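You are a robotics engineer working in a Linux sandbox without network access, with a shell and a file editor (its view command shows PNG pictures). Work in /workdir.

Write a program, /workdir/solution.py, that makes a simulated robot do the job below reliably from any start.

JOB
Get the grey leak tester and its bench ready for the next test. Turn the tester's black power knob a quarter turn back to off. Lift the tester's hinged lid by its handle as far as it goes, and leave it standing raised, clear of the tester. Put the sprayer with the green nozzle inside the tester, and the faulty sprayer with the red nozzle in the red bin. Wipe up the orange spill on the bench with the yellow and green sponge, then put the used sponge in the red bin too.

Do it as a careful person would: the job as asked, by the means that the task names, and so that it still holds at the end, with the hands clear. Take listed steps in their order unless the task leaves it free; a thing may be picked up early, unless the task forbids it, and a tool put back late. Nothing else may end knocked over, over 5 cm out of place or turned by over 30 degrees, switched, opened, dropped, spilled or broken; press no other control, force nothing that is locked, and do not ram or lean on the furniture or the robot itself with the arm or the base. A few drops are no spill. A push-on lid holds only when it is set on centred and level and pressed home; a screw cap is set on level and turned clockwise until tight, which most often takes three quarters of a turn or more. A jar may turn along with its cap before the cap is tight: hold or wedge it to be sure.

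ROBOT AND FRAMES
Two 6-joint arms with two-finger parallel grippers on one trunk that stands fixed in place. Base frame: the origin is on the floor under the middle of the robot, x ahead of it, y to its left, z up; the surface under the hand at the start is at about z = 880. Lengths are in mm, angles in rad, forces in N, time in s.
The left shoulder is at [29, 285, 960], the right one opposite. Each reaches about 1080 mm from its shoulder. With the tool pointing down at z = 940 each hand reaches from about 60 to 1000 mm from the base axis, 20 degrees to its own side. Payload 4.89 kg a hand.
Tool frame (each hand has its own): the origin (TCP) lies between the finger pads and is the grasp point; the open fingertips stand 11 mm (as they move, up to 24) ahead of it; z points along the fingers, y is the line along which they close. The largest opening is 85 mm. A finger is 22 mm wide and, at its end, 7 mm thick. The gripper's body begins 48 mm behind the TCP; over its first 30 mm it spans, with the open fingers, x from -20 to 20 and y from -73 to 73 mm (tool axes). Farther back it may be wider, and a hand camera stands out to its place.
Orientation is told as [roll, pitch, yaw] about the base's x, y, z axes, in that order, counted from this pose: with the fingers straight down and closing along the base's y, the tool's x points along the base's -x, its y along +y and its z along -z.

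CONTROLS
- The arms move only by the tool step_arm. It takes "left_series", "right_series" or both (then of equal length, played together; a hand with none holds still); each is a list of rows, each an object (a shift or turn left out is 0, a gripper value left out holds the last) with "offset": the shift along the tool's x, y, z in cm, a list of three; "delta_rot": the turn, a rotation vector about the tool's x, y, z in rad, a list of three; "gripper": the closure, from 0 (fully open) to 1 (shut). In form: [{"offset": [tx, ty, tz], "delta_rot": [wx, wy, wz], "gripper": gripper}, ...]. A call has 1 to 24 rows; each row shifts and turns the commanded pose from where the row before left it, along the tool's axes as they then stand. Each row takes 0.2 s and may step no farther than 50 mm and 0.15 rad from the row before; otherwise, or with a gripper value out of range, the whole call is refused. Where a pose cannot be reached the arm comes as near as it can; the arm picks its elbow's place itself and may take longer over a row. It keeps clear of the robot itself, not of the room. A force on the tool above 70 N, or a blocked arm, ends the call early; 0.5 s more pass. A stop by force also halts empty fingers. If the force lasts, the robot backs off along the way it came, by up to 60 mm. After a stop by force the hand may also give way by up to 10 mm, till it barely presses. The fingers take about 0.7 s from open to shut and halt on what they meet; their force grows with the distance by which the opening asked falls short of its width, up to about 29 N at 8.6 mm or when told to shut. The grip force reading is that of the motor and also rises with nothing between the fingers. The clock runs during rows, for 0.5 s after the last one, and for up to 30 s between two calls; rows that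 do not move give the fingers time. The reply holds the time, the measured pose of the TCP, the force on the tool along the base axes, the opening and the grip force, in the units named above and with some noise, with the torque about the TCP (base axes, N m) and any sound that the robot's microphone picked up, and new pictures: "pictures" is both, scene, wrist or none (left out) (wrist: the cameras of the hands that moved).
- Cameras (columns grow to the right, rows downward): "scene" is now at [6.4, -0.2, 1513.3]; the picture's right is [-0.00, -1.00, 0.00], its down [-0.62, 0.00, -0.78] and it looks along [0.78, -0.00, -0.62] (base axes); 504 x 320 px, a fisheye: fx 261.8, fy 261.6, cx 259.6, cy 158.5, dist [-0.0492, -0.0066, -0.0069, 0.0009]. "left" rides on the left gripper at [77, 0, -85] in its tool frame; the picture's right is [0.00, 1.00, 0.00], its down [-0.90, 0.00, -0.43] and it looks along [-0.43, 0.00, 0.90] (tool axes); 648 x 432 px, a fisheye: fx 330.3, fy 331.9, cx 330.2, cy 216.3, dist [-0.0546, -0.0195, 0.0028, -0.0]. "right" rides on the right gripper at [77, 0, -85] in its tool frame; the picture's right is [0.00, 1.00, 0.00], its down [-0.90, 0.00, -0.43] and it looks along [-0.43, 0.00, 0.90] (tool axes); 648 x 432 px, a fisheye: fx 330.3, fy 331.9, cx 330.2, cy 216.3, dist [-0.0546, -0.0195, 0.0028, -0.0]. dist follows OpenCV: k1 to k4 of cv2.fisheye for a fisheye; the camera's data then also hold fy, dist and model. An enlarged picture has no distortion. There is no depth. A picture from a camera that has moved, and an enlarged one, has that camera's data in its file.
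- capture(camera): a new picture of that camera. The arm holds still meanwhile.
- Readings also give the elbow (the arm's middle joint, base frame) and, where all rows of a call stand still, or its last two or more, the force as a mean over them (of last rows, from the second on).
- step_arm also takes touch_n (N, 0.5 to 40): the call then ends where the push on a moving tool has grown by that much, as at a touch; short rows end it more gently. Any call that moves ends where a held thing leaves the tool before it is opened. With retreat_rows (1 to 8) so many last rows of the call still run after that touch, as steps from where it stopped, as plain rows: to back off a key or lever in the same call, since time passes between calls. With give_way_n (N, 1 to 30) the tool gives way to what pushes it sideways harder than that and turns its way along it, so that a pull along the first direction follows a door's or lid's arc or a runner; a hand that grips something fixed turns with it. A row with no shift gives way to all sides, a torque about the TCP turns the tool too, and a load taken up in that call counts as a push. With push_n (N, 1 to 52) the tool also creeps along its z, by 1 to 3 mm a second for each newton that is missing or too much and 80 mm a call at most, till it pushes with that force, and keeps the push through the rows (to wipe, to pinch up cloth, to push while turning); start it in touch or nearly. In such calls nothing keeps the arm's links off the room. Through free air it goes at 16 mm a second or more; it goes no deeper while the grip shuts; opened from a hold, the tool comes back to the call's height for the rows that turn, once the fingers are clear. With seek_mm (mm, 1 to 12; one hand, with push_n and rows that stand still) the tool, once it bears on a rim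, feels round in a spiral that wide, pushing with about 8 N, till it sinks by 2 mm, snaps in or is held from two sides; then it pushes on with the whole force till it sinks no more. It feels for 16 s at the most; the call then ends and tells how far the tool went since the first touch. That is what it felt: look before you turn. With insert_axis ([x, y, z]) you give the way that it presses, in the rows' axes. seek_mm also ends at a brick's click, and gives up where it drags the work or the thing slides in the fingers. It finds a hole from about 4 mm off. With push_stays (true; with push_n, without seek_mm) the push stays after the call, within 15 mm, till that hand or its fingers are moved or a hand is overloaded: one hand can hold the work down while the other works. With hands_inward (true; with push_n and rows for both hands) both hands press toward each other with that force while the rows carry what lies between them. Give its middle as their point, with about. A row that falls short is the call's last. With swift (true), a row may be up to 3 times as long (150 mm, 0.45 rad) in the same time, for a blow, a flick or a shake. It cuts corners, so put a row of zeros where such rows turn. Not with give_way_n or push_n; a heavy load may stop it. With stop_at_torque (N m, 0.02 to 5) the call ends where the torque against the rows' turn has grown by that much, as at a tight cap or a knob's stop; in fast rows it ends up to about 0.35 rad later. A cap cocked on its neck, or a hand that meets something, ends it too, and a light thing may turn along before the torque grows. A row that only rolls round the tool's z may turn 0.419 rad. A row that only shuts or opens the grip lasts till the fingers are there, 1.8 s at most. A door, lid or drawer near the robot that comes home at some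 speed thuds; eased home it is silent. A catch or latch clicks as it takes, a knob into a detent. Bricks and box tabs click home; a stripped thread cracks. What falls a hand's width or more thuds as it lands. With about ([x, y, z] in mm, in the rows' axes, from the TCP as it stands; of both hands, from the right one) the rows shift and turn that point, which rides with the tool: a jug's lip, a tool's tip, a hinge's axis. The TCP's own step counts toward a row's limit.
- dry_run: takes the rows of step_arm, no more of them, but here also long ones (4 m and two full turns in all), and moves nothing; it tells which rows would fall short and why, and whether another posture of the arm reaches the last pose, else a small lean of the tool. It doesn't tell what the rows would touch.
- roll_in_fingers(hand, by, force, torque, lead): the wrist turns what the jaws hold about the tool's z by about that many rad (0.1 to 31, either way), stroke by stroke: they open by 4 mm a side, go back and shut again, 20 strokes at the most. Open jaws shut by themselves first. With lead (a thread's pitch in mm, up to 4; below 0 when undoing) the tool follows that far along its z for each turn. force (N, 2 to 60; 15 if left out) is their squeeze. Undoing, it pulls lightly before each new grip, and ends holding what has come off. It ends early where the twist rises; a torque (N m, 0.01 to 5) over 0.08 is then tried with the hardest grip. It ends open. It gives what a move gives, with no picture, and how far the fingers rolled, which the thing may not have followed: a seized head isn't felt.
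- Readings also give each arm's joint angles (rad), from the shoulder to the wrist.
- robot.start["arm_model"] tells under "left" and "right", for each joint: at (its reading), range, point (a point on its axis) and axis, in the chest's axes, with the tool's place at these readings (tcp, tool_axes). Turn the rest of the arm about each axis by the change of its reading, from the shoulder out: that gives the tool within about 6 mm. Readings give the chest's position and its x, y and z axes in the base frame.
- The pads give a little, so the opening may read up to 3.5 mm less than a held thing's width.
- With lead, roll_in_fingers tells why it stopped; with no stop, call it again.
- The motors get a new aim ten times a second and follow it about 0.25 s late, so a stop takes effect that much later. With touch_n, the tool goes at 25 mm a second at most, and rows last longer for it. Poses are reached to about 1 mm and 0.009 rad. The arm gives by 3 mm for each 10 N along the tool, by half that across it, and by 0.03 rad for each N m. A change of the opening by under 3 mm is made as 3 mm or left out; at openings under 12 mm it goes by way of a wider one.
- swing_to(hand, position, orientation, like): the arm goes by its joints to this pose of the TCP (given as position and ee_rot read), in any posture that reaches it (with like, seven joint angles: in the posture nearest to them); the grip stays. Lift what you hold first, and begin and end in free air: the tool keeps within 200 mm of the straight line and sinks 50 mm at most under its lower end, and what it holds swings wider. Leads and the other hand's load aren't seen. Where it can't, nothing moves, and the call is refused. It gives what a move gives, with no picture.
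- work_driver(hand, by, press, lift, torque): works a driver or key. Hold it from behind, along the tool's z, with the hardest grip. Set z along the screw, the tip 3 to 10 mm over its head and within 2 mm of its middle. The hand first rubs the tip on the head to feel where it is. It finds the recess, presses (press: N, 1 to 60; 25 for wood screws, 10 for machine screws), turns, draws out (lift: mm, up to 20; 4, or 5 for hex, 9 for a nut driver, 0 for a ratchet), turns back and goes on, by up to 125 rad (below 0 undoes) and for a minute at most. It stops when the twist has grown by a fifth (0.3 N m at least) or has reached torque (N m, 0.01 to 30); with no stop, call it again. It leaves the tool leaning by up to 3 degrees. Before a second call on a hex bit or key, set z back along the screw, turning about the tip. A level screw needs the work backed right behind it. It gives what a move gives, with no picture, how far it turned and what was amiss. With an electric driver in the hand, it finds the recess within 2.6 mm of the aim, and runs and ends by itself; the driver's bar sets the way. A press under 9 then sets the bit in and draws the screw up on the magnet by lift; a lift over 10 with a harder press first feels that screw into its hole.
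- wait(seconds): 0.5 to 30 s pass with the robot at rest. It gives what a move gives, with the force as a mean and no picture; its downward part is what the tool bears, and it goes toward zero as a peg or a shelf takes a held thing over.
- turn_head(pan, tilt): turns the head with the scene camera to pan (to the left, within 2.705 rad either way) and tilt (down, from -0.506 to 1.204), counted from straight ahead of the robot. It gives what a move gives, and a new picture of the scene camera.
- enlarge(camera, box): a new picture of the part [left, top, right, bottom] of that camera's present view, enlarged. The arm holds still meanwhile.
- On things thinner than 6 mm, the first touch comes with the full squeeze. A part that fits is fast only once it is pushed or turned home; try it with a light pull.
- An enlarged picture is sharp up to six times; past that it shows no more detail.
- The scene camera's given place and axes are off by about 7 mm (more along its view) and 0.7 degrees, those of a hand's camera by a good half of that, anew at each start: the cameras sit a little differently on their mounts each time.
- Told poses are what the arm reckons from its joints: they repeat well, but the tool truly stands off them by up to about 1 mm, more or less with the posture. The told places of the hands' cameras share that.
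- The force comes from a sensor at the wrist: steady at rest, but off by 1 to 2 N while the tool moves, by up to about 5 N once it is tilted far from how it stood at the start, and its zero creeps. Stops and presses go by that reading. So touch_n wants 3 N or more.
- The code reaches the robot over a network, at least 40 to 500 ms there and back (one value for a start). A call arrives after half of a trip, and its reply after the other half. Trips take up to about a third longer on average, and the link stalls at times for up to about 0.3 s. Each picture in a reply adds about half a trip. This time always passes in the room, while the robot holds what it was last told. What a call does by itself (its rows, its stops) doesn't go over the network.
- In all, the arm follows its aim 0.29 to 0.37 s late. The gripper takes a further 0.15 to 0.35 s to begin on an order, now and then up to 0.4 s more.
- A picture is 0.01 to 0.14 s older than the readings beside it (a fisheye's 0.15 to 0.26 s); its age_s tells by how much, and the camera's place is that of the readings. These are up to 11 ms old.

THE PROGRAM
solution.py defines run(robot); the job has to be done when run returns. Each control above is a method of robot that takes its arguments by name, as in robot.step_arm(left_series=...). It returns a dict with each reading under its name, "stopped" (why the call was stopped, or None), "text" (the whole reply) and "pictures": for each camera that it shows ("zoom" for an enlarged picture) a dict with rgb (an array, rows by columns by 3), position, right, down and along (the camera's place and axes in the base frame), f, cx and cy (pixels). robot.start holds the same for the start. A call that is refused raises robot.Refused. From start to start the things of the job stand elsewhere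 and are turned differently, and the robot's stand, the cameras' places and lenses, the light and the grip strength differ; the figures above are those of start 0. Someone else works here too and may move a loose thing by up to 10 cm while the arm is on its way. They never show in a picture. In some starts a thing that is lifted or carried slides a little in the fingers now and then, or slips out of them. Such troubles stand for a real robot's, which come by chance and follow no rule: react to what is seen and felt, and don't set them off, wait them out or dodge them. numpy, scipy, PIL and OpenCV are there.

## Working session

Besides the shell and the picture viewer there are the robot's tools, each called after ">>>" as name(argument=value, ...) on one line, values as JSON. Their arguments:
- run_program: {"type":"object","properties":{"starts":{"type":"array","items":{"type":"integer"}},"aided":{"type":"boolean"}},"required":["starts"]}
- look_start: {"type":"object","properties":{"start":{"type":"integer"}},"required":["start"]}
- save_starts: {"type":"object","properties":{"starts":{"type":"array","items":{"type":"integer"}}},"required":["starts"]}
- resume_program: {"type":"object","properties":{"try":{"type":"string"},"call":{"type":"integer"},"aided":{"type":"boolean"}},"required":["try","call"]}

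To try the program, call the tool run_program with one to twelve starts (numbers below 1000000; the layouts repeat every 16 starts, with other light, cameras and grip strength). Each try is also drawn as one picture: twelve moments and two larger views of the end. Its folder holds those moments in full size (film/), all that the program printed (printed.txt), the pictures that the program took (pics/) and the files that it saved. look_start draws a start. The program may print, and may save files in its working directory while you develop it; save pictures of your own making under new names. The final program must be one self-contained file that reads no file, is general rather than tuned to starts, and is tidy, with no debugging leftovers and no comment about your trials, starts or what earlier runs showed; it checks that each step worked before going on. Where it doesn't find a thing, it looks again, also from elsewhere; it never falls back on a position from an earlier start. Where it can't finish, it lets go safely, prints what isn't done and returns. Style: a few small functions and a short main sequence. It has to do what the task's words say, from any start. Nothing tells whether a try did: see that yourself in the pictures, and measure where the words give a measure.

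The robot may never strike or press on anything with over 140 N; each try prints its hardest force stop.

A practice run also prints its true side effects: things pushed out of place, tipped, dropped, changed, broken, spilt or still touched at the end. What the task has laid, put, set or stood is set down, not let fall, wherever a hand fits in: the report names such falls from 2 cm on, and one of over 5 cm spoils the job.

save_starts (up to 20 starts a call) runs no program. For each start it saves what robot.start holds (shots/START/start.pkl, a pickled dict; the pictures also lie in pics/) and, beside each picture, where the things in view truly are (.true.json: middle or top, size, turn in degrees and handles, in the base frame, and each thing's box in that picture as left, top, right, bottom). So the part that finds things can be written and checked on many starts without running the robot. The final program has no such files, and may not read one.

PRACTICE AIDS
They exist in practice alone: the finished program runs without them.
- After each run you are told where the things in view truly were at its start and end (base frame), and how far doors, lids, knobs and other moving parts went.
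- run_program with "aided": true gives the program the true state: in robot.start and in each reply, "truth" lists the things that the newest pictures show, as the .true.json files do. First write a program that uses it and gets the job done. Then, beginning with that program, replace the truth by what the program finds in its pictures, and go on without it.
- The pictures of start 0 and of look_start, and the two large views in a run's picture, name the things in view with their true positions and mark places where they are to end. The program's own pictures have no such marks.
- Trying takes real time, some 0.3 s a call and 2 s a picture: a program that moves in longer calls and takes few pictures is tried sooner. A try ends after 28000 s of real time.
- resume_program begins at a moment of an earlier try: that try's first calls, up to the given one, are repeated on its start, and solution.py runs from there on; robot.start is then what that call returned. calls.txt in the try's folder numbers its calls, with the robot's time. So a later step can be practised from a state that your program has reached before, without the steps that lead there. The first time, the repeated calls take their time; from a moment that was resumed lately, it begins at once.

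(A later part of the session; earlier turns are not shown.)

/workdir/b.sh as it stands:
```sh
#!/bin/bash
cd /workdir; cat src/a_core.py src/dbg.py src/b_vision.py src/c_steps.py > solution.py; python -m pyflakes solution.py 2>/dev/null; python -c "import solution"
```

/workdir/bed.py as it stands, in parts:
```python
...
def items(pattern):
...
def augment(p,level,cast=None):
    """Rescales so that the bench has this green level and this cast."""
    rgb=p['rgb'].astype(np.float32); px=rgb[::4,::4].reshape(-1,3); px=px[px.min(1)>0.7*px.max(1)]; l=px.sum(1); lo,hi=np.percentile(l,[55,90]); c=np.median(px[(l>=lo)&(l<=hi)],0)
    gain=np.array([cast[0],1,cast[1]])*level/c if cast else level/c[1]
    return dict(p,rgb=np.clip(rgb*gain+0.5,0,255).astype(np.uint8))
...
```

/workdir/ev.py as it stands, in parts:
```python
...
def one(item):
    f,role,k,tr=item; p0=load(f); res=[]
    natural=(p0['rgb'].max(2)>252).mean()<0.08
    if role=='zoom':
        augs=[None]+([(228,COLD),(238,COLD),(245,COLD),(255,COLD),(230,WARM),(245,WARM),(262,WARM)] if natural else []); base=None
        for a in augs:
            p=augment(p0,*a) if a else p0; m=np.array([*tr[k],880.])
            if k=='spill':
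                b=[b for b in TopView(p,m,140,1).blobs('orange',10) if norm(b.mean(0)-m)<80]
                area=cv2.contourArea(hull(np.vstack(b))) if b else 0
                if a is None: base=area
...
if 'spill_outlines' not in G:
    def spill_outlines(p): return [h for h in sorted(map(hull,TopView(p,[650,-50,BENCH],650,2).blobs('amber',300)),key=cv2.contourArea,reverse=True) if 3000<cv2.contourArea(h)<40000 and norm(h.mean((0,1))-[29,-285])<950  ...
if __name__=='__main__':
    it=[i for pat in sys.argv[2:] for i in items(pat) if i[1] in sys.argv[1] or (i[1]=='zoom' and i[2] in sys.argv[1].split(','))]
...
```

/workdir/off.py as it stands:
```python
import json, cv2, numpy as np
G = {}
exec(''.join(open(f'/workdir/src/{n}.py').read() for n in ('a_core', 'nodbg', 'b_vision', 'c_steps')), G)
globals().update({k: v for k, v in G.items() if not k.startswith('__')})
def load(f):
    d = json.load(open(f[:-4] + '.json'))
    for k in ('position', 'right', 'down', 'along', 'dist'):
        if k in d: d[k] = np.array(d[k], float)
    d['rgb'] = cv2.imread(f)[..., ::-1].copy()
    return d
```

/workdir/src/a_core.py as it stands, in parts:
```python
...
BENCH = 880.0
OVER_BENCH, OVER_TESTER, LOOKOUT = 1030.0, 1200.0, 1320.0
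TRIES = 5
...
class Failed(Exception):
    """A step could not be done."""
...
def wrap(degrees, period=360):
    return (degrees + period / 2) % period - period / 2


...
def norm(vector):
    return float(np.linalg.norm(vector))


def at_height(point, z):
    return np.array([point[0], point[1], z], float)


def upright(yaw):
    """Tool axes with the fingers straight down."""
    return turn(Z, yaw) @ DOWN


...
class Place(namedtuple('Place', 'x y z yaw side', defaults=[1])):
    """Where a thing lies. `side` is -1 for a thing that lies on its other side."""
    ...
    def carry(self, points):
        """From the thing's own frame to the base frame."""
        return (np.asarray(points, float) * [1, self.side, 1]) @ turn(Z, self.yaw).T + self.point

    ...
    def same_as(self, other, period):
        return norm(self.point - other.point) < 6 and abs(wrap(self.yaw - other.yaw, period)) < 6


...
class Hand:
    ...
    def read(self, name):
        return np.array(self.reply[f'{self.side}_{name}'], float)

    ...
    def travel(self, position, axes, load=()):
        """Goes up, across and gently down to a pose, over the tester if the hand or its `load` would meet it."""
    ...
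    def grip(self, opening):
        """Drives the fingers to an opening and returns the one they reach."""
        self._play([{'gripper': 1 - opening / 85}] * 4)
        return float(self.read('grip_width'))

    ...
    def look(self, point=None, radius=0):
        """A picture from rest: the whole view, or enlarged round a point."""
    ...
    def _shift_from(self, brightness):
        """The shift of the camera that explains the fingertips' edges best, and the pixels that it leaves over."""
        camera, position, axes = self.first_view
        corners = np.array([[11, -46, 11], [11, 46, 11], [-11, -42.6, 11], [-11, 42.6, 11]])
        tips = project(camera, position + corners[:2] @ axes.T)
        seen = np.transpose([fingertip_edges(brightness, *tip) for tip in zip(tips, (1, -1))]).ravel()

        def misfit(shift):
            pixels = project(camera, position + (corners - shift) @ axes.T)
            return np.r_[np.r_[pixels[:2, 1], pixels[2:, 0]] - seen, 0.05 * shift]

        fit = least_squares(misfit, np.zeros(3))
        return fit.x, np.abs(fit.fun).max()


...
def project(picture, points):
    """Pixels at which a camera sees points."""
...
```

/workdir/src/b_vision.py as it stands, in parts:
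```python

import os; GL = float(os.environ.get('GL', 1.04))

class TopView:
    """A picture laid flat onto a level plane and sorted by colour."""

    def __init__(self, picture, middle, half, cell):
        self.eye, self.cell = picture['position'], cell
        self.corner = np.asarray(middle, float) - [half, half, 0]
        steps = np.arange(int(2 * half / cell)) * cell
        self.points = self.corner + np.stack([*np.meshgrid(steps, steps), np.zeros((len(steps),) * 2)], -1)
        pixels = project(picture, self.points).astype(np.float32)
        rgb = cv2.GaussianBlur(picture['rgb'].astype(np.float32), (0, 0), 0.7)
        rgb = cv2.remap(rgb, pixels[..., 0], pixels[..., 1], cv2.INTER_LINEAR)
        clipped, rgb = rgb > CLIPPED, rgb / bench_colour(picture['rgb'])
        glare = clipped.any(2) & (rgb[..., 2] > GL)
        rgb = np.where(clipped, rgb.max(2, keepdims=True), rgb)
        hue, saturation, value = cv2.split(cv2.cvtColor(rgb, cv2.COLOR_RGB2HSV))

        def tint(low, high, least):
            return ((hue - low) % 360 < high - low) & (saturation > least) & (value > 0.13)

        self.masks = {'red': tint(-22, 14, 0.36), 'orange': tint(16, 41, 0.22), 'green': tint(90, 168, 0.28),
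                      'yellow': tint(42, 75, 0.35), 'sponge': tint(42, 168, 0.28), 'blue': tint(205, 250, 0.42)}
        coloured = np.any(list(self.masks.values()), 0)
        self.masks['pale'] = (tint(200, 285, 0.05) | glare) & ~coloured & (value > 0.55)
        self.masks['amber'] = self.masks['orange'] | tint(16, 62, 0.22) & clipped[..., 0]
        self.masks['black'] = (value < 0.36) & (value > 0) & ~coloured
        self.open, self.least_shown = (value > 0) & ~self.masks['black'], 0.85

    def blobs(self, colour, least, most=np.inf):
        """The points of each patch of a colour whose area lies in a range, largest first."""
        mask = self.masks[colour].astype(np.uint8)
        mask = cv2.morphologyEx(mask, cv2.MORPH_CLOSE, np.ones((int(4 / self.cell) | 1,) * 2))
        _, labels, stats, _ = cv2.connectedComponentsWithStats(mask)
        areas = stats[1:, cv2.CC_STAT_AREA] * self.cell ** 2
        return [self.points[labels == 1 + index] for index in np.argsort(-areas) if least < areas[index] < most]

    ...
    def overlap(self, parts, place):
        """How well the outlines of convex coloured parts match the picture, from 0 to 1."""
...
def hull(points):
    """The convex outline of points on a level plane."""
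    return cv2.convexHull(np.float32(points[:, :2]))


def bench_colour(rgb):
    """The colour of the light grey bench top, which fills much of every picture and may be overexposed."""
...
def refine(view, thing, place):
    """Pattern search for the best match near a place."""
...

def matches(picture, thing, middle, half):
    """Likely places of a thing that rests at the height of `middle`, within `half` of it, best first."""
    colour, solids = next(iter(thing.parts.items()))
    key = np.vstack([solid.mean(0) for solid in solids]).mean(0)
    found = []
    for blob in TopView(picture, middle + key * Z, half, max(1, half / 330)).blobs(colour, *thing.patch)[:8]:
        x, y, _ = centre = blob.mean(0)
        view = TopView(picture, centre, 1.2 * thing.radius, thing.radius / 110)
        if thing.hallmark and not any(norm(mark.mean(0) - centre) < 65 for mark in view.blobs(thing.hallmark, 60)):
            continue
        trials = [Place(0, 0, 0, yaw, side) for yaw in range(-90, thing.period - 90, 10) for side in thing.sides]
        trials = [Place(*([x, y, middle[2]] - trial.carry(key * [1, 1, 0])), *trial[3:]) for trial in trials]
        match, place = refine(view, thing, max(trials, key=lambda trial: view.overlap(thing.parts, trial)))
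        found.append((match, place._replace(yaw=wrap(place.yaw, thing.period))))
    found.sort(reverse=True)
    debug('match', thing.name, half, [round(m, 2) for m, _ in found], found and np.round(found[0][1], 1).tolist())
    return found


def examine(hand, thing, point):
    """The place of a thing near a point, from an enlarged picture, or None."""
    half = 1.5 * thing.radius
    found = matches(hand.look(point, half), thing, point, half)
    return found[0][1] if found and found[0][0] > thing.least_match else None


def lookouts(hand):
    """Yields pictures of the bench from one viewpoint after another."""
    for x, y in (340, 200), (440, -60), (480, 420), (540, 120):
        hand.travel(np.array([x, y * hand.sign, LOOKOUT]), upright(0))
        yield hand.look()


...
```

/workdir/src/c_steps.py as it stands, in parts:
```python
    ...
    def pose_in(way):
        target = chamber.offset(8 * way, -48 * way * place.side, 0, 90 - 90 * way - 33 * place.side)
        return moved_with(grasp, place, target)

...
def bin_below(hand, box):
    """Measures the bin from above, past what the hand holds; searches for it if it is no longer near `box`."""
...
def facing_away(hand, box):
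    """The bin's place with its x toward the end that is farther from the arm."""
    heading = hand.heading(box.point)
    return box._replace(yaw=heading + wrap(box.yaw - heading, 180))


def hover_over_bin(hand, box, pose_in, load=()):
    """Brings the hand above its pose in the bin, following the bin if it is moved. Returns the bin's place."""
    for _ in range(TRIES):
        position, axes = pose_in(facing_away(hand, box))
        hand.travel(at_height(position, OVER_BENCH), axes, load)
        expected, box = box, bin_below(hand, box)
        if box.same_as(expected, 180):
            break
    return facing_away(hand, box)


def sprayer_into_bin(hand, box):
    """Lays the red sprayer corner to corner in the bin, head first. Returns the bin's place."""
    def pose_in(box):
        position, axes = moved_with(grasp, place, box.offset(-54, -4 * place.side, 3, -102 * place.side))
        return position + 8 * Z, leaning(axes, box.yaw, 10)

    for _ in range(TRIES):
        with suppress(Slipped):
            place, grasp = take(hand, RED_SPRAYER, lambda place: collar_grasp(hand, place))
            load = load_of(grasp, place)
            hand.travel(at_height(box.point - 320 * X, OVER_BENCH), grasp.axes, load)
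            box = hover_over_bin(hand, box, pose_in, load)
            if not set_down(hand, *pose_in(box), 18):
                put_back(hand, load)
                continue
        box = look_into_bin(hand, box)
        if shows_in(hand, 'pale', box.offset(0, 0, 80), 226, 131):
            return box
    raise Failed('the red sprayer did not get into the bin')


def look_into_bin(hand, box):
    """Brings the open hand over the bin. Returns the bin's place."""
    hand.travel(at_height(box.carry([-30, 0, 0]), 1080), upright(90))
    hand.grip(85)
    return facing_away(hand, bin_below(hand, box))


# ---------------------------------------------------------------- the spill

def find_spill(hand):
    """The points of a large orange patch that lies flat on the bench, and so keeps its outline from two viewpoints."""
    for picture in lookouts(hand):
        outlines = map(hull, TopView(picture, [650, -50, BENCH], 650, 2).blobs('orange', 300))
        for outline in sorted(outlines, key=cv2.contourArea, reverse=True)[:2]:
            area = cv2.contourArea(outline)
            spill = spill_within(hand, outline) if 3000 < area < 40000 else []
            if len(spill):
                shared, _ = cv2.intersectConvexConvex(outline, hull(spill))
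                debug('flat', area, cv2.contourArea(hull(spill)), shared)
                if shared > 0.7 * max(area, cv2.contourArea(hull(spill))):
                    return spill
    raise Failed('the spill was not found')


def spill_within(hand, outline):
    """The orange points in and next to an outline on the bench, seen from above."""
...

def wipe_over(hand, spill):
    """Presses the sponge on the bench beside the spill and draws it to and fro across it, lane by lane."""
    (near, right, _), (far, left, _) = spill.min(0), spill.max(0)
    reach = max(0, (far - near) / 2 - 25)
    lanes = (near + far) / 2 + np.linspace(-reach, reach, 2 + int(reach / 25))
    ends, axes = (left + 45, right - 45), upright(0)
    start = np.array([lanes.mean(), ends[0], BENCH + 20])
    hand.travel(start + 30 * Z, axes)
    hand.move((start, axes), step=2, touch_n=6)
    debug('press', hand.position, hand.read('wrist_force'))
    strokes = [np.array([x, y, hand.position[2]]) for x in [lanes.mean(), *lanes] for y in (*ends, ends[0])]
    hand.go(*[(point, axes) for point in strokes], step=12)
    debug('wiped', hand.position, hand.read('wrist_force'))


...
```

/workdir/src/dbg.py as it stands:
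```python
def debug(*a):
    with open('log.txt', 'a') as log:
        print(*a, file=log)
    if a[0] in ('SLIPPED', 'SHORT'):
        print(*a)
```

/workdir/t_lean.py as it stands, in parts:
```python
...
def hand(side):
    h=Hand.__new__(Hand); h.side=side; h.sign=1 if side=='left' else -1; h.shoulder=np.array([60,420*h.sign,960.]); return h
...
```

View /workdir/v/o2.png

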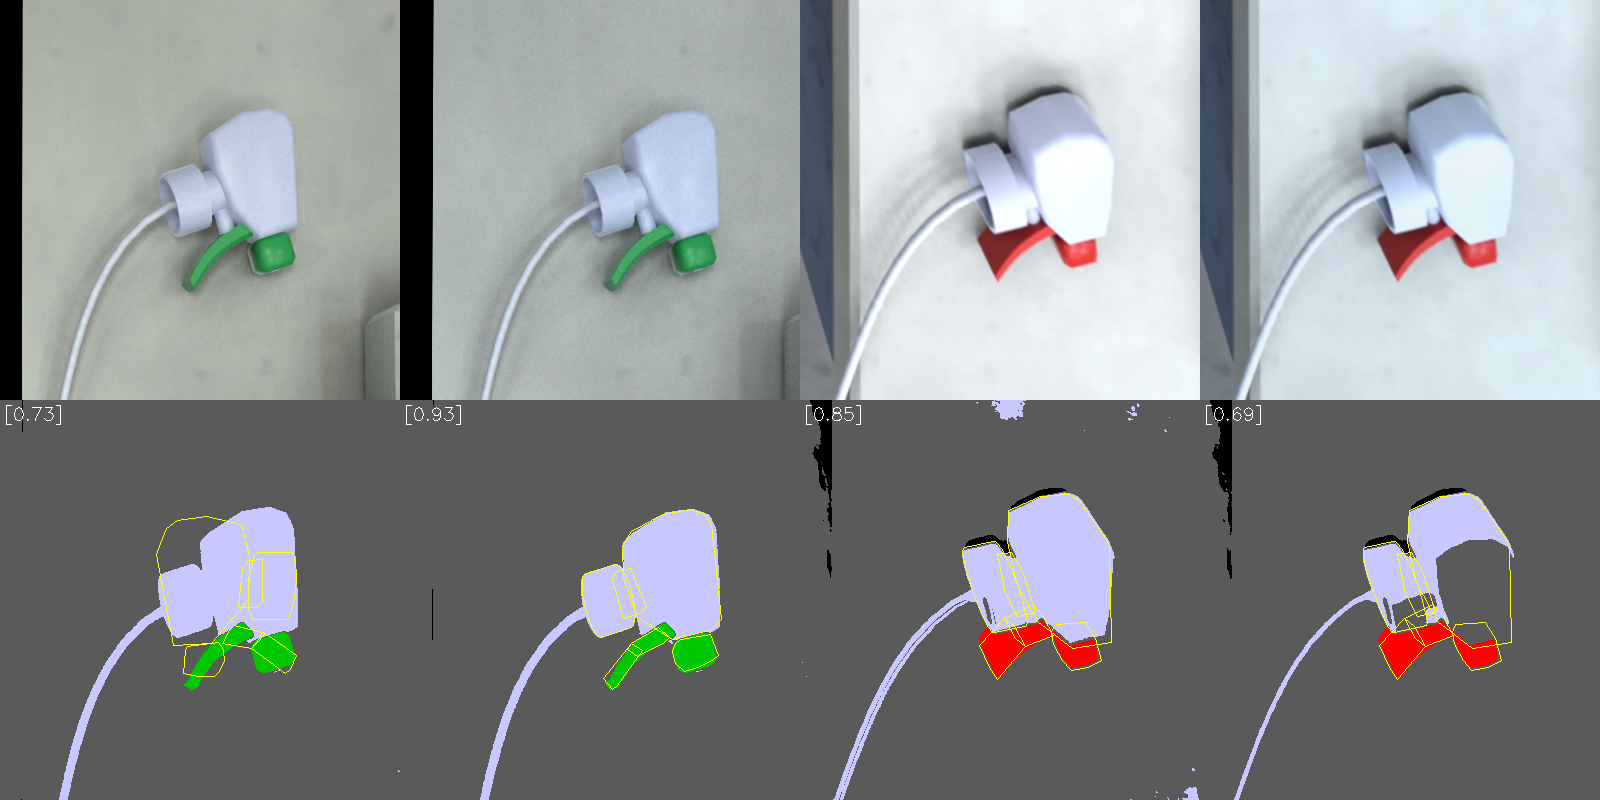

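```bash
cd /workdir && python - <<'EOF'
p='src/b_vision.py'; s=open(p).read()
old=s[s.index("def matches("):s.index("def examine(")]
new='''def fit(view, thing, key, side):
    """The best match of a thing on one of its sides, starting with its point `key` in the middle of the view."""
    trials = [Place(0, 0, 0, yaw, side) for yaw in range(-90, thing.period - 90, 10)]
    trials = [Place(*(view.middle - trial.carry(key)), *trial[3:]) for trial in trials]
    match, place = refine(view, thing, max(trials, key=lambda trial: view.overlap(thing.parts, trial)))
    return match, place._replace(yaw=wrap(place.yaw, thing.period))


def matches(picture, thing, middle, half):
    """Likely places of a thing that rests at the height of `middle`, within `half` of it, best first."""
    colour, solids = next(iter(thing.parts.items()))
    key = np.vstack([solid.mean(0) for solid in solids]).mean(0)
    found = []
    for blob in TopView(picture, middle + key * Z, half, max(1, half / 330)).blobs(colour, *thing.patch)[:8]:
        view = TopView(picture, blob.mean(0), 1.2 * thing.radius, thing.radius / 110)
        if not thing.hallmark or any(norm(mark.mean(0) - view.middle) < 65 for mark in view.blobs(thing.hallmark, 60)):
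            found.append(max(fit(view, thing, key, side) for side in thing.sides))
    found.sort(reverse=True)
    debug('match', thing.name, half, [round(m, 2) for m, _ in found], found and np.round(found[0][1], 1).tolist())
    return found


'''
s=s.replace(old,new)
s=s.replace("""        self.eye, self.cell = picture['position'], cell
        self.corner = np.asarray(middle, float) - [half, half, 0]
""","""        self.eye, self.middle, self.cell = picture['position'], np.asarray(middle, float), cell
        self.corner = self.middle - [half, half, 0]
""")
open(p,'w').write(s)
p='src/a_core.py'; s=open(p).read()
s=s.replace("""        fit = least_squares(misfit, np.zeros(3))
        return fit.x, np.abs(fit.fun).max()""","""        best = least_squares(misfit, np.zeros(3))
        return best.x, np.abs(best.fun).max()""")
open(p,'w').write(s)
p='ev.py'; s=open(p).read()
s=s.replace("natural=(p0['rgb'].max(2)>252).mean()<0.08","natural=(p0['rgb'].max(2)>252).mean()<(0.01 if role=='zoom' else 0.08)")
open(p,'w').write(s)
EOF
export OMP_NUM_THREADS=1 OPENBLAS_NUM_THREADS=1; for g in 0.99 1.02 1.05; do echo GL $g; GL=$g python ev.py green,red 'runs/040_start2*' 'runs/035_start[1-4]*' | sed 's/ | /|/g' ; done
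```

```text
GL 0.99
green shift  |228c: -0.66 -0.44 -0.00|238c: -1.42 -0.96 -0.01|245c: -1.42 -0.70 -0.02|255c: -6.60 -5.46 -2.27|230w: -1.17 -0.70 -0.02|245w: -1.13 -0.68 -0.04|262w: -2.20 -1.14 -0.37
green zoom   |nat: 0.89 0.90 0.93|228c: 0.90 0.90 0.93|238c: 0.90 0.90 0.92|245c: 0.89 0.90 0.92|255c: 0.58 0.59 0.76|230w: 0.89 0.90 0.92|245w: 0.89 0.89 0.91|262w: 0.88 0.89 0.90
red shift    |228c: -0.92 -0.55 -0.00|238c: -1.01 -0.92 -0.05|245c: -1.51 -1.24 -0.10|255c: -9.01 -3.25 -0.46|230w: -1.02 -0.92 -0.28|245w: -82.94 -82.14 -0.25|262w: -82.40 -81.60 -0.74
red zoom     |nat: 0.85 0.86 0.92|228c: 0.84 0.85 0.92|238c: 0.84 0.85 0.92|245c: 0.85 0.85 0.92|255c: 0.62 0.65 0.69|230w: 0.85 0.86 0.92|245w: 0.69 0.69 0.91|262w: 0.69 0.70 0.90
GL 1.02
green shift  |228c: -0.66 -0.44 -0.00|238c: -1.42 -0.96 -0.01|245c: -6.40 -5.53 -2.82|255c: -6.60 -5.46 -2.82|230w: -0.96 -0.22 -0.02|245w: -1.13 -0.27 -0.02|262w: -1.14 -0.66 -0.03
green zoom   |nat: 0.89 0.90 0.93|228c: 0.90 0.90 0.93|238c: 0.90 0.90 0.92|245c: 0.60 0.62 0.78|255c: 0.58 0.59 0.76|230w: 0.89 0.90 0.92|245w: 0.89 0.90 0.92|262w: 0.89 0.89 0.91
red shift    |228c: -0.92 -0.55 -0.00|238c: -1.01 -0.92 -0.05|245c: -9.01 -6.47 -0.55|255c: -9.01 -6.46 -0.79|230w: -1.02 -0.92 -0.28|245w: -0.96 -0.55 -0.21|262w: -82.48 -82.04 -0.45
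red zoom     |nat: 0.85 0.86 0.92|228c: 0.84 0.85 0.92|238c: 0.84 0.85 0.92|245c: 0.65 0.66 0.69|255c: 0.62 0.63 0.67|230w: 0.85 0.86 0.92|245w: 0.84 0.86 0.92|262w: 0.69 0.70 0.91
GL 1.05
green shift  |228c: -0.66 -0.44 -0.00|238c: -6.42 -5.49 -2.19|245c: -6.40 -5.53 -2.82|255c: -6.60 -5.46 -2.82|230w: -1.79 -0.46 -0.02|245w: -1.59 -0.27 -0.02|262w: -1.14 -0.50 -0.03
green zoom   |nat: 0.89 0.90 0.93|228c: 0.90 0.90 0.93|238c: 0.61 0.64 0.80|245c: 0.60 0.62 0.78|255c: 0.58 0.59 0.76|230w: 0.89 0.90 0.93|245w: 0.90 0.90 0.92|262w: 0.89 0.90 0.92
red shift    |228c: -0.92 -0.55 -0.00|238c: -9.15 -5.22 -0.53|245c: -9.01 -6.47 -0.55|255c: -9.01 -6.46 -0.79|230w: -1.02 -0.92 -0.28|245w: -0.96 -0.65 -0.21|262w: -1.22 -0.96 -0.38
red zoom     |nat: 0.70 0.85 0.92|228c: 0.84 0.85 0.92|238c: 0.67 0.68 0.74|245c: 0.65 0.66 0.69|255c: 0.62 0.63 0.67|230w: 0.85 0.86 0.92|245w: 0.84 0.86 0.92|262w: 0.84 0.85 0.92
```

```bash
cd /workdir && python - <<'EOF'
p='src/b_vision.py'; s=open(p).read()
s=s.replace("glare = clipped.any(2) & (rgb[..., 2] > GL)","glare = clipped.any(2) & (rgb[..., 2] > np.where(clipped[..., 2], 1, 1.06))")
s=s.replace("\nimport os; GL = float(os.environ.get('GL', 1.04))\n\nclass TopView:","\n\nclass TopView:",1)
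open(p,'w').write(s)
EOF
cat > t_show2.py <<'EOF'
from bed import *
def panel(f,aug=None):
    p=load(f); p=augment(p,*aug) if aug else p
    view=TopView(p,[650,-250,BENCH],450,2)
    px=project(p,view.points).astype(np.float32); im=cv2.remap(p['rgb'],px[...,0],px[...,1],1)
    mk=np.full_like(im,90); mk[view.masks['amber']]=(255,255,0); mk[view.masks['orange']]=(255,120,0); mk[view.masks['black']]=0
    print(f,aug,bench_colour(p['rgb']),[(int(cv2.contourArea(hull(b))),len(b)*4,b.mean(0)[:2].round().tolist()) for b in view.blobs('amber',200)])
    return np.vstack([im,mk])
C,W=(0.93,1.03),(1.1,.87)
f=[i[0] for i in items('runs/040_start250004') if i[1]=='look' and i[2]=='right'][0]
ims=[panel('runs/040_start280007/pics/120_right.png'),panel('runs/040_start280007/pics/168_right.png'),panel(f,(295,W)),panel(f,(295,C))]
cv2.imwrite('v/o2.png',np.hstack(ims)[...,::-1])
EOF
python t_show2.py
```

```text
runs/040_start280007/pics/120_right.png None [274.24554 256.5961  232.15837] [(3780, 3364, [753.0, -641.0]), (3228, 1716, [523.0, -239.0]), (502, 332, [576.0, -416.0])]
runs/040_start280007/pics/168_right.png None [271.06204 254.03198 229.90602] [(3602, 3280, [754.0, -644.0]), (4186, 2476, [523.0, -237.0])]
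runs/040_start250004/pics/114_right.png (295, (1.1, 0.87)) [282.80963 255.9427  226.2477 ] [(5242, 4132, [767.0, -638.0]), (4226, 2324, [535.0, -239.0]), (978, 916, [593.0, -481.0])]
runs/040_start250004/pics/114_right.png (295, (0.93, 1.03)) [239.91936 257.74194 267.3387 ] [(5416, 4336, [769.0, -639.0]), (5930, 3860, [537.0, -234.0])]
```

View /workdir/v/o2.png

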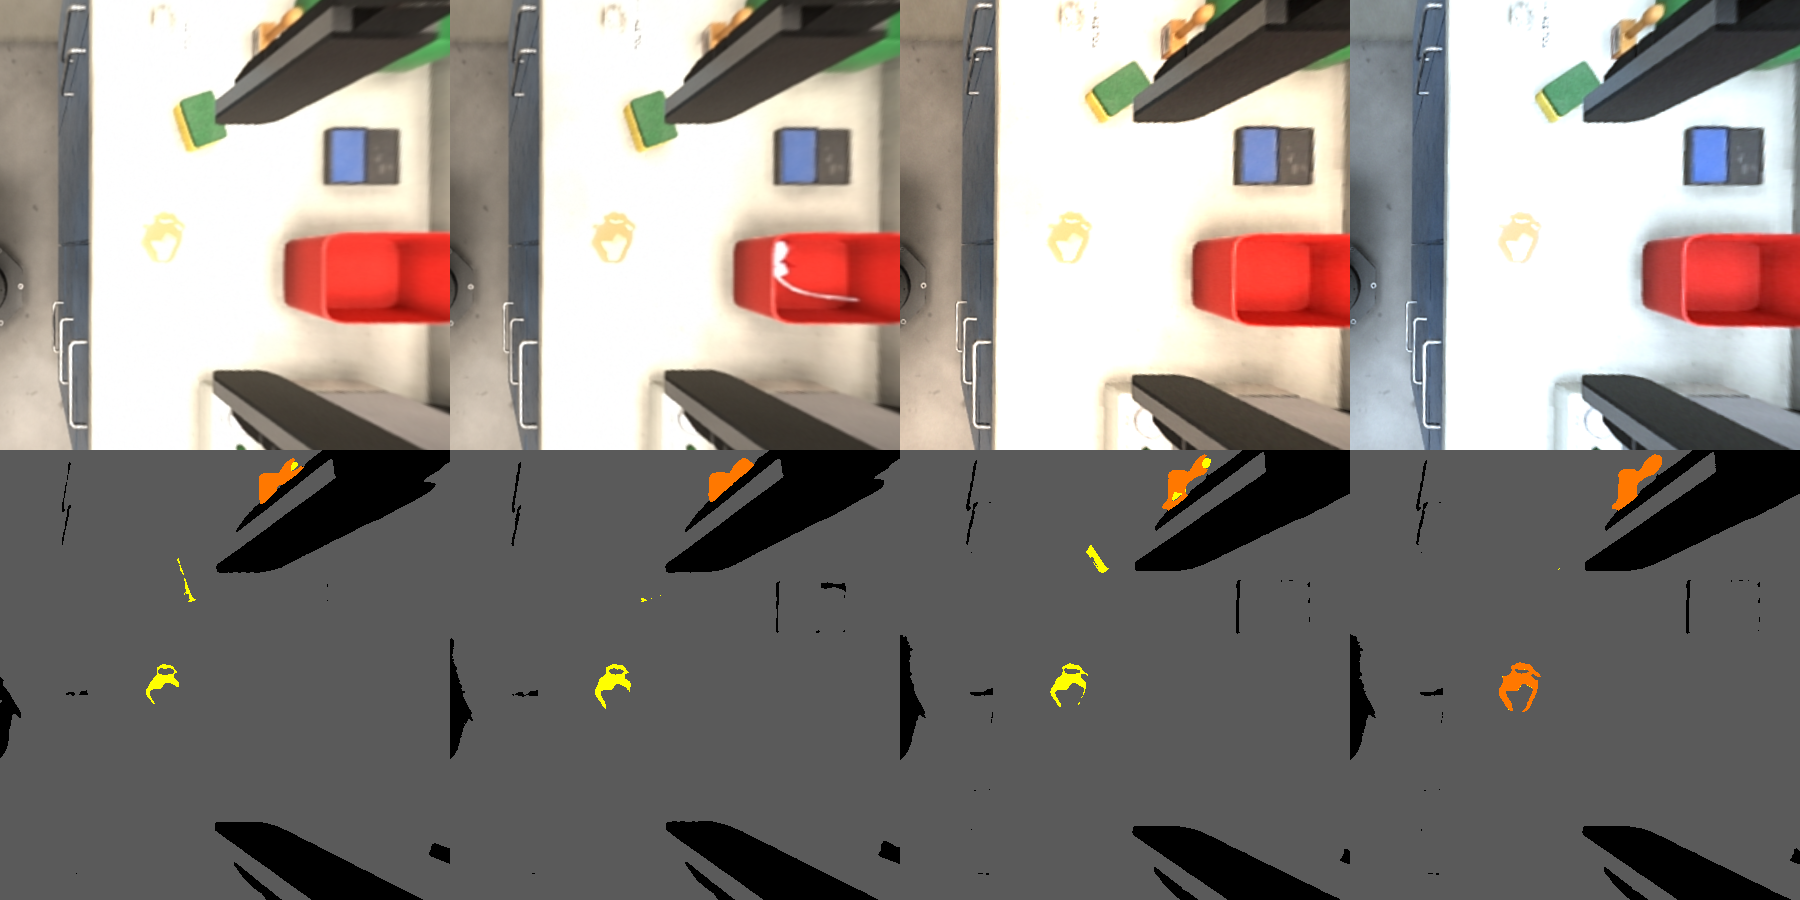

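```bash
cd /workdir && python - <<'EOF'
p='src/b_vision.py'; s=open(p).read()
s=s.replace("""        self.masks['amber'] = self.masks['orange'] | tint(16, 62, 0.22) & clipped[..., 0]
""","""        self.masks['orange in glare'] = self.masks['orange'] | tint(16, 62, 0.16) & clipped[..., 0]
""")
open(p,'w').write(s)
p='src/c_steps.py'; s=open(p).read()
old=s[s.index("def find_spill("):s.index("def wipe_over(")]
new='''def orange_within(hand, outline):
    """The orange points in and next to an outline on the bench, from an enlarged picture."""
    middle = at_height(outline.mean((0, 1)), BENCH)
    blobs = TopView(hand.look(middle, 150), middle, 140, 1).blobs('orange', 10)
    debug('spill', [(len(blob), blob.mean(0).round()) for blob in blobs])
    blobs = [blob for blob in blobs if cv2.pointPolygonTest(outline, blob.mean(0)[:2].tolist(), True) > -20]
    return np.vstack([np.empty((0, 3)), *blobs])


def orange_from_above(hand, outline):
    """The same, seen from over the outline."""
    hand.travel(at_height(outline.mean((0, 1)) + [35, 0], 1200), upright(0))
    return orange_within(hand, outline)


def find_spill(hand):
    """The points of a large orange patch that lies flat on the bench, and so keeps its outline from two viewpoints."""
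    for picture in lookouts(hand):
        blobs = TopView(picture, [650, -50, BENCH], 650, 2).blobs('orange in glare', 400)
        blobs = [blob for blob in blobs if 300 < norm(blob.mean(0) - hand.shoulder) < 850][:4]
        patches = [orange_within(hand, hull(blob)) for blob in blobs]
        for outline in sorted((hull(patch) for patch in patches if len(patch)), key=cv2.contourArea, reverse=True):
            area = cv2.contourArea(outline)
            spill = orange_from_above(hand, outline) if 3000 < area < 40000 else []
            if len(spill):
                shared, _ = cv2.intersectConvexConvex(outline, hull(spill))
                debug('flat', area, cv2.contourArea(hull(spill)), shared)
                if shared > 0.7 * max(area, cv2.contourArea(hull(spill))):
                    return spill
    raise Failed('the spill was not found')


'''
s=s.replace(old,new).replace("spill = spill_within(hand, outline)","spill = orange_from_above(hand, outline)")
open(p,'w').write(s)
p='ev.py'; s=open(p).read()
i=s.index("    def spill_outlines(p)"); j=s.index("if __name__")
s=s[:i]+"    def spill_outlines(p): return [hull(b) for b in TopView(p,[650,-50,BENCH],650,2).blobs('orange in glare',400) if 300<norm(b.mean(0)-[29,-285,960])<850]\n"+s[j:]
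open(p,'w').write(s)
EOF
sed -n 1,45p src/b_vision.py
export OMP_NUM_THREADS=1 OPENBLAS_NUM_THREADS=1; time python ev.py zoom,look,bin 'runs/040_start*' 'runs/035_start[1-4]*' | sed 's/ | /|/g'
```

```text
class TopView:
    """A picture laid flat onto a level plane and sorted by colour."""

    def __init__(self, picture, middle, half, cell):
        self.eye, self.middle, self.cell = picture['position'], np.asarray(middle, float), cell
        self.corner = self.middle - [half, half, 0]
        steps = np.arange(int(2 * half / cell)) * cell
        self.points = self.corner + np.stack([*np.meshgrid(steps, steps), np.zeros((len(steps),) * 2)], -1)
        pixels = project(picture, self.points).astype(np.float32)
        rgb = cv2.GaussianBlur(picture['rgb'].astype(np.float32), (0, 0), 0.7)
        rgb = cv2.remap(rgb, pixels[..., 0], pixels[..., 1], cv2.INTER_LINEAR)
        clipped, rgb = rgb > CLIPPED, rgb / bench_colour(picture['rgb'])
        glare = clipped.any(2) & (rgb[..., 2] > np.where(clipped[..., 2], 1, 1.06))
        rgb = np.where(clipped, rgb.max(2, keepdims=True), rgb)
        hue, saturation, value = cv2.split(cv2.cvtColor(rgb, cv2.COLOR_RGB2HSV))

        def tint(low, high, least):
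            return ((hue - low) % 360 < high - low) & (saturation > least) & (value > 0.13)

        self.masks = {'red': tint(-22, 14, 0.36), 'orange': tint(16, 41, 0.22), 'green': tint(90, 168, 0.28),
                      'yellow': tint(42, 75, 0.35), 'sponge': tint(42, 168, 0.28), 'blue': tint(205, 250, 0.42)}
        coloured = np.any(list(self.masks.values()), 0)
        self.masks['pale'] = (tint(200, 285, 0.05) | glare) & ~coloured & (value > 0.55)
        self.masks['orange in glare'] = self.masks['orange'] | tint(16, 62, 0.16) & clipped[..., 0]
        self.masks['black'] = (value < 0.36) & (value > 0) & ~coloured
        self.open, self.least_shown = (value > 0) & ~self.masks['black'], 0.85

    def blobs(self, colour, least, most=np.inf):
        """The points of each patch of a colour whose area lies in a range, largest first."""
        mask = self.masks[colour].astype(np.uint8)
        mask = cv2.morphologyEx(mask, cv2.MORPH_CLOSE, np.ones((int(4 / self.cell) | 1,) * 2))
        _, labels, stats, _ = cv2.connectedComponentsWithStats(mask)
        areas = stats[1:, cv2.CC_STAT_AREA] * self.cell ** 2
        return [self.points[labels == 1 + index] for index in np.argsort(-areas) if least < areas[index] < most]

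    def flatten(self, points):
        """Where points appear on the plane."""
        rays = points - self.eye
        return self.eye + rays * ((self.corner[2] - self.eye[2]) / rays[:, 2:])

    def overlap(self, parts, place):
        """How well the outlines of convex coloured parts match the picture, from 0 to 1."""
        scores = []
bin below    |nat: 0.86 0.94 0.95|235c: 0.93 0.94 0.95|260c: 0.89 0.91 0.94|260w: 0.79 0.90 0.95
bin rank     |nat: 0.00 0.00 0.00|255c: 0.00 0.00 0.00|295c: 0.00 0.00 0.00|295w: 0.00 0.00 0.00
bin shift    |228c: -0.83 -0.03 -0.01|238c: -1.72 -1.20 -0.03|245c: -0.91 -0.85 -0.04|255c: -0.86 -0.18 -0.05|230w: -1.72 -0.91 -0.02|245w: -1.07 -0.90 -0.04|262w: -1.07 -0.90 -0.03
bin zoom     |nat: 0.00 0.95 0.98|228c: 0.95 0.97 0.99|238c: 0.95 0.97 0.99|245c: 0.95 0.97 0.99|255c: 0.95 0.97 0.99|230w: 0.95 0.97 0.99|245w: 0.95 0.97 0.99|262w: 0.95 0.97 0.99
green rank   |nat: 0.00 0.00 0.00|255c: -1.00 0.00 0.00|295c: -1.00 0.00 0.00|295w: -1.00 0.00 0.00
green shift  |228c: -0.66 -0.44 -0.00|238c: -1.42 -0.96 -0.01|245c: -1.42 -0.94 -0.02|255c: -6.60 -5.46 -2.68|230w: -1.79 -0.46 -0.02|245w: -1.59 -0.73 -0.02|262w: -1.14 -0.67 -0.07
green zoom   |nat: 0.89 0.90 0.93|228c: 0.90 0.90 0.93|238c: 0.90 0.90 0.92|245c: 0.89 0.90 0.92|255c: 0.58 0.59 0.77|230w: 0.89 0.90 0.93|245w: 0.90 0.90 0.93|262w: 0.90 0.90 0.92
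knob shift   |228c: -1.02 -0.58 -0.14|238c: -0.50 -0.49 -0.06|245c: -0.50 -0.49 -0.10|255c: -0.81 -0.64 -0.08|230w: -0.50 -0.50 -0.08|245w: -1.06 -0.62 -0.22|262w: -1.07 -0.62 -0.27
knob zoom    |nat: 0.86 0.87 0.88|228c: 0.86 0.87 0.89|238c: 0.86 0.87 0.89|245c: 0.86 0.87 0.88|255c: 0.86 0.86 0.88|230w: 0.86 0.87 0.89|245w: 0.86 0.86 0.88|262w: 0.84 0.85 0.88
left over    |nat: 0.00 0.00 0.00 0.00|228c: 0.00 0.00 0.00 0.00|238c: 0.00 0.00 0.00 0.00|245c: 0.00 0.00 0.00 0.00|255c: 0.00 0.00 0.00 0.00|230w: 0.00 0.00 0.00 0.00|245w: 0.00 0.00 0.00 0.00|262w: 0.00 0.00 0.00 0.00
pale same    |235c: 1.00 1.00 1.00|260c: 1.00 1.00 1.00|260w: 1.00 1.00 1.00
red rank     |nat: 0.00 0.00 0.00|255c: 0.00 0.00 0.00|295c: 0.00 0.00 0.00|295w: -9.00 -9.00 0.00
red shift    |228c: -0.96 -0.55 -0.01|238c: -1.17 -0.96 -0.09|245c: -1.51 -1.04 -0.13|255c: -9.01 -5.59 -0.67|230w: -1.13 -0.92 -0.27|245w: -1.04 -0.79 -0.26|262w: -1.22 -0.96 -0.40
red zoom     |nat: 0.85 0.86 0.92|228c: 0.84 0.86 0.92|238c: 0.84 0.86 0.93|245c: 0.85 0.86 0.93|255c: 0.62 0.64 0.67|230w: 0.85 0.86 0.93|245w: 0.84 0.86 0.92|262w: 0.84 0.86 0.92
spill area   |nat: 0.33 0.84 0.92 0.98|255c: 0.89 0.92 0.94 0.98|295c: 0.63 0.86 0.97 1.04|295w: 0.44 0.55 0.84 0.92
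spill rank   |nat: -9.00 -1.00 0.00|255c: 0.00 0.00 0.00|295c: 0.00 0.00 0.00|295w: -1.00 -1.00 0.00
spill ratio  |nat: 1.00 1.00 1.00 1.00|228c: 1.00 1.00 1.00 1.00|238c: 1.00 1.00 1.00 1.00|245c: 1.00 1.00 1.00 1.00|255c: 0.99 0.99 1.00 1.00|230w: 1.00 1.00 1.00 1.00|245w: 0.99 0.99 1.00 1.00|262w: 0.99 0.99 1.00 1.00
sponge rank  |nat: 0.00 0.00 0.00|255c: 0.00 0.00 0.00|295c: 0.00 0.00 0.00|295w: 0.00 0.00 0.00
sponge same  |235c: 1.00 1.00 1.00|260c: 1.00 1.00 1.00|260w: 1.00 1.00 1.00
sponge shift |228c: -1.23 -0.90 -0.02|238c: -1.83 -0.59 -0.04|245c: -1.23 -0.81 -0.03|255c: -1.24 -0.60 -0.03|230w: -1.81 -0.84 -0.02|245w: -0.92 -0.43 -0.02|262w: -1.90 -1.15 -0.05
sponge zoom  |nat: 0.92 0.92 0.96|228c: 0.92 0.92 0.96|238c: 0.92 0.92 0.96|245c: 0.92 0.92 0.96|255c: 0.92 0.92 0.96|230w: 0.92 0.92 0.96|245w: 0.92 0.92 0.96|262w: 0.92 0.92 0.96
tester rank  |nat: 0.00 0.00 0.00|255c: 0.00 0.00 0.00|295c: -9.00 0.00 0.00|295w: 0.00 0.00 0.00
tester shift |228c: -0.66 -0.03 -0.02|238c: -0.66 -0.06 -0.02|245c: -0.66 -0.53 -0.02|255c: -0.62 -0.08 -0.02|230w: -0.66 -0.61 -0.02|245w: -0.65 -0.59 -0.03|262w: -0.60 -0.51 -0.06
tester zoom  |nat: 0.75 0.80 0.88|228c: 0.76 0.83 0.89|238c: 0.76 0.83 0.89|245c: 0.76 0.83 0.88|255c: 0.76 0.83 0.88|230w: 0.75 0.83 0.89|245w: 0.76 0.83 0.88|262w: 0.76 0.82 0.88
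real	3m53.367s
user	6m57.518s
sys	0m29.545s
```

```bash
cd /workdir && python - <<'EOF'
p='src/c_steps.py'; s=open(p).read()
old=s[s.index("def hover_over_bin("):s.index("def sprayer_into_bin(")]
new='''def hover_over_bin(hand, box, pose_in, load=()):
    """Brings the hand above its pose in the bin, following the bin if it is moved. Returns the bin's place."""
    def hover():
        position, axes = pose_in(facing_away(hand, box))
        hand.travel(at_height(position, max(position[2], OVER_BENCH)), axes, load)

    hover()
    for _ in range(TRIES):
        expected, box = box, bin_below(hand, box)
        hover()
        if box.same_as(expected, 180):
            break
    return facing_away(hand, box)


def look_into_bin(hand, box):
    """Brings the open hand over the bin. Returns the bin's place."""
    def viewpoint(box):
        return box.carry([-30, 0, 200]), upright(90)

    hand.travel(*viewpoint(box))
    hand.grip(85)
    return hover_over_bin(hand, box, viewpoint)


'''
s=s.replace(old,new)
i=s.rindex("def look_into_bin("); j=s.index("# ---------------------------------------------------------------- the spill")
s=s[:i]+s[j:]
open(p,'w').write(s)
EOF
grep -n "look_into_bin\|^def " src/c_steps.py | sed -n 15,40p; sed -n '/^def sprayer_into_bin/,/^def orange_within/p' src/c_steps.py; cat b.sh summ.py; ./b.sh
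```

```text
191:def put_back(hand, load=()):
198:def shows_in(hand, colour, rim, length, width):
205:def moved_with(grasp, place, target):
211:def load_of(grasp, place):
216:def sprayer_into_tester(hand):
237:def bin_below(hand, box):
246:def facing_away(hand, box):
252:def hover_over_bin(hand, box, pose_in, load=()):
267:def look_into_bin(hand, box):
277:def sprayer_into_bin(hand, box):
292:        box = look_into_bin(hand, box)
300:def orange_within(hand, outline):
309:def orange_from_above(hand, outline):
315:def find_spill(hand):
332:def wipe_over(hand, spill):
347:def wipe_spill(hand, box):
362:def sponge_clings(hand):
369:def sponge_into_bin(hand, box):
387:        box = look_into_bin(hand, box)
399:def do_steps(left, right):
415:def withdraw(hand):
427:def run(robot):
def sprayer_into_bin(hand, box):
    """Lays the red sprayer corner to corner in the bin, head first. Returns the bin's place."""
    def pose_in(box):
        position, axes = moved_with(grasp, place, box.offset(-54, -4 * place.side, 3, -102 * place.side))
        return position + 8 * Z, leaning(axes, box.yaw, 10)

    for _ in range(TRIES):
        with suppress(Slipped):
            place, grasp = take(hand, RED_SPRAYER, lambda place: collar_grasp(hand, place))
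            load = load_of(grasp, place)
            hand.travel(at_height(box.point - 320 * X, OVER_BENCH), grasp.axes, load)
            box = hover_over_bin(hand, box, pose_in, load)
            if not set_down(hand, *pose_in(box), 18):
                put_back(hand, load)
                continue
        box = look_into_bin(hand, box)
        if shows_in(hand, 'pale', box.offset(0, 0, 80), 226, 131):
            return box
    raise Failed('the red sprayer did not get into the bin')


# ---------------------------------------------------------------- the spill

def orange_within(hand, outline):
#!/bin/bash
cd /workdir; cat src/a_core.py src/dbg.py src/b_vision.py src/c_steps.py > solution.py; python -m pyflakes solution.py 2>/dev/null; python -c "import solution"
import sys,glob,re
for d in sorted(glob.glob(f'runs/{sys.argv[1]}_*')):
    try: L=open(d+'/log.txt').read().split('\n')
    except OSError: print(d,'no log'); continue
    def get(p): return [l[len(p):] for l in L if l.startswith(p)]
    print(d[5:], 'finds',len([l for l in L if l.startswith('match') and ' 650 ' in l]),'downs',[x[:22].strip() for x in get('down ') if 'None' not in x] or len(get('down ')),
      'grips',[' '.join(x.split()[:2]) for x in get('grip ')],'lower z',[x.split(']')[0].split()[-1] for x in get('lower ')],'press',[x.split(']')[0].split()[-1] for x in get('press ')],'clings',get('clings '),'spill',get('spill ')[1:], 'knobs',len(get('knob ')),'lid',[x[:2] for x in get('lid ')])
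    seq={}
    for l in L:
        m=re.match(r'match (.*?) ([\d.]+) \[([\d.]+).*?\] \[(.*)\]',l)
        if m and m[2]!='650' and float(m[3])>0.8: seq.setdefault(m[1][-12:],[]).append([float(v) for v in m[4].split(',')][:2])
        m=re.match(r'bin below (\S+) \[(.*)\]',l)
        if m: seq.setdefault('red bin',[]).append([float(v) for v in m[2].split()][:2])
    for k,v in seq.items():
        if max(max(abs(a[0]-v[0][0]),abs(a[1]-v[0][1])) for a in v)>16: print('    JUMP',k,v)
    n=int(d.split('start')[1])%16
    T=[(598,335,706,-399),(648,385,465,-360),(498,385,504,-344),(698,335,720,-178),(648,335,611,-496),(598,385,654,-51),(598,335,505,-357),(648,335,592,-443),(698,335,532,-420),(698,335,675,-314),(598,335,555,-348),(698,385,676,-265),(648,285,765,-441),(598,385,686,-322),(598,285,642,-489),(648,335,675,-207)][n]
    exp={'green nozzle':(T[0]-141.5,T[1]-331.5),'e red nozzle':(T[0]-193,T[1]-65),'red bin':(T[0]+237,T[1]-486),'sponge':T[2:]}
    for k,e in exp.items():
        if k in seq and max(abs(seq[k][-1][0]-e[0]),abs(seq[k][-1][1]-e[1]))>7: print('    MOVED',k,e,seq[k][-1])
```

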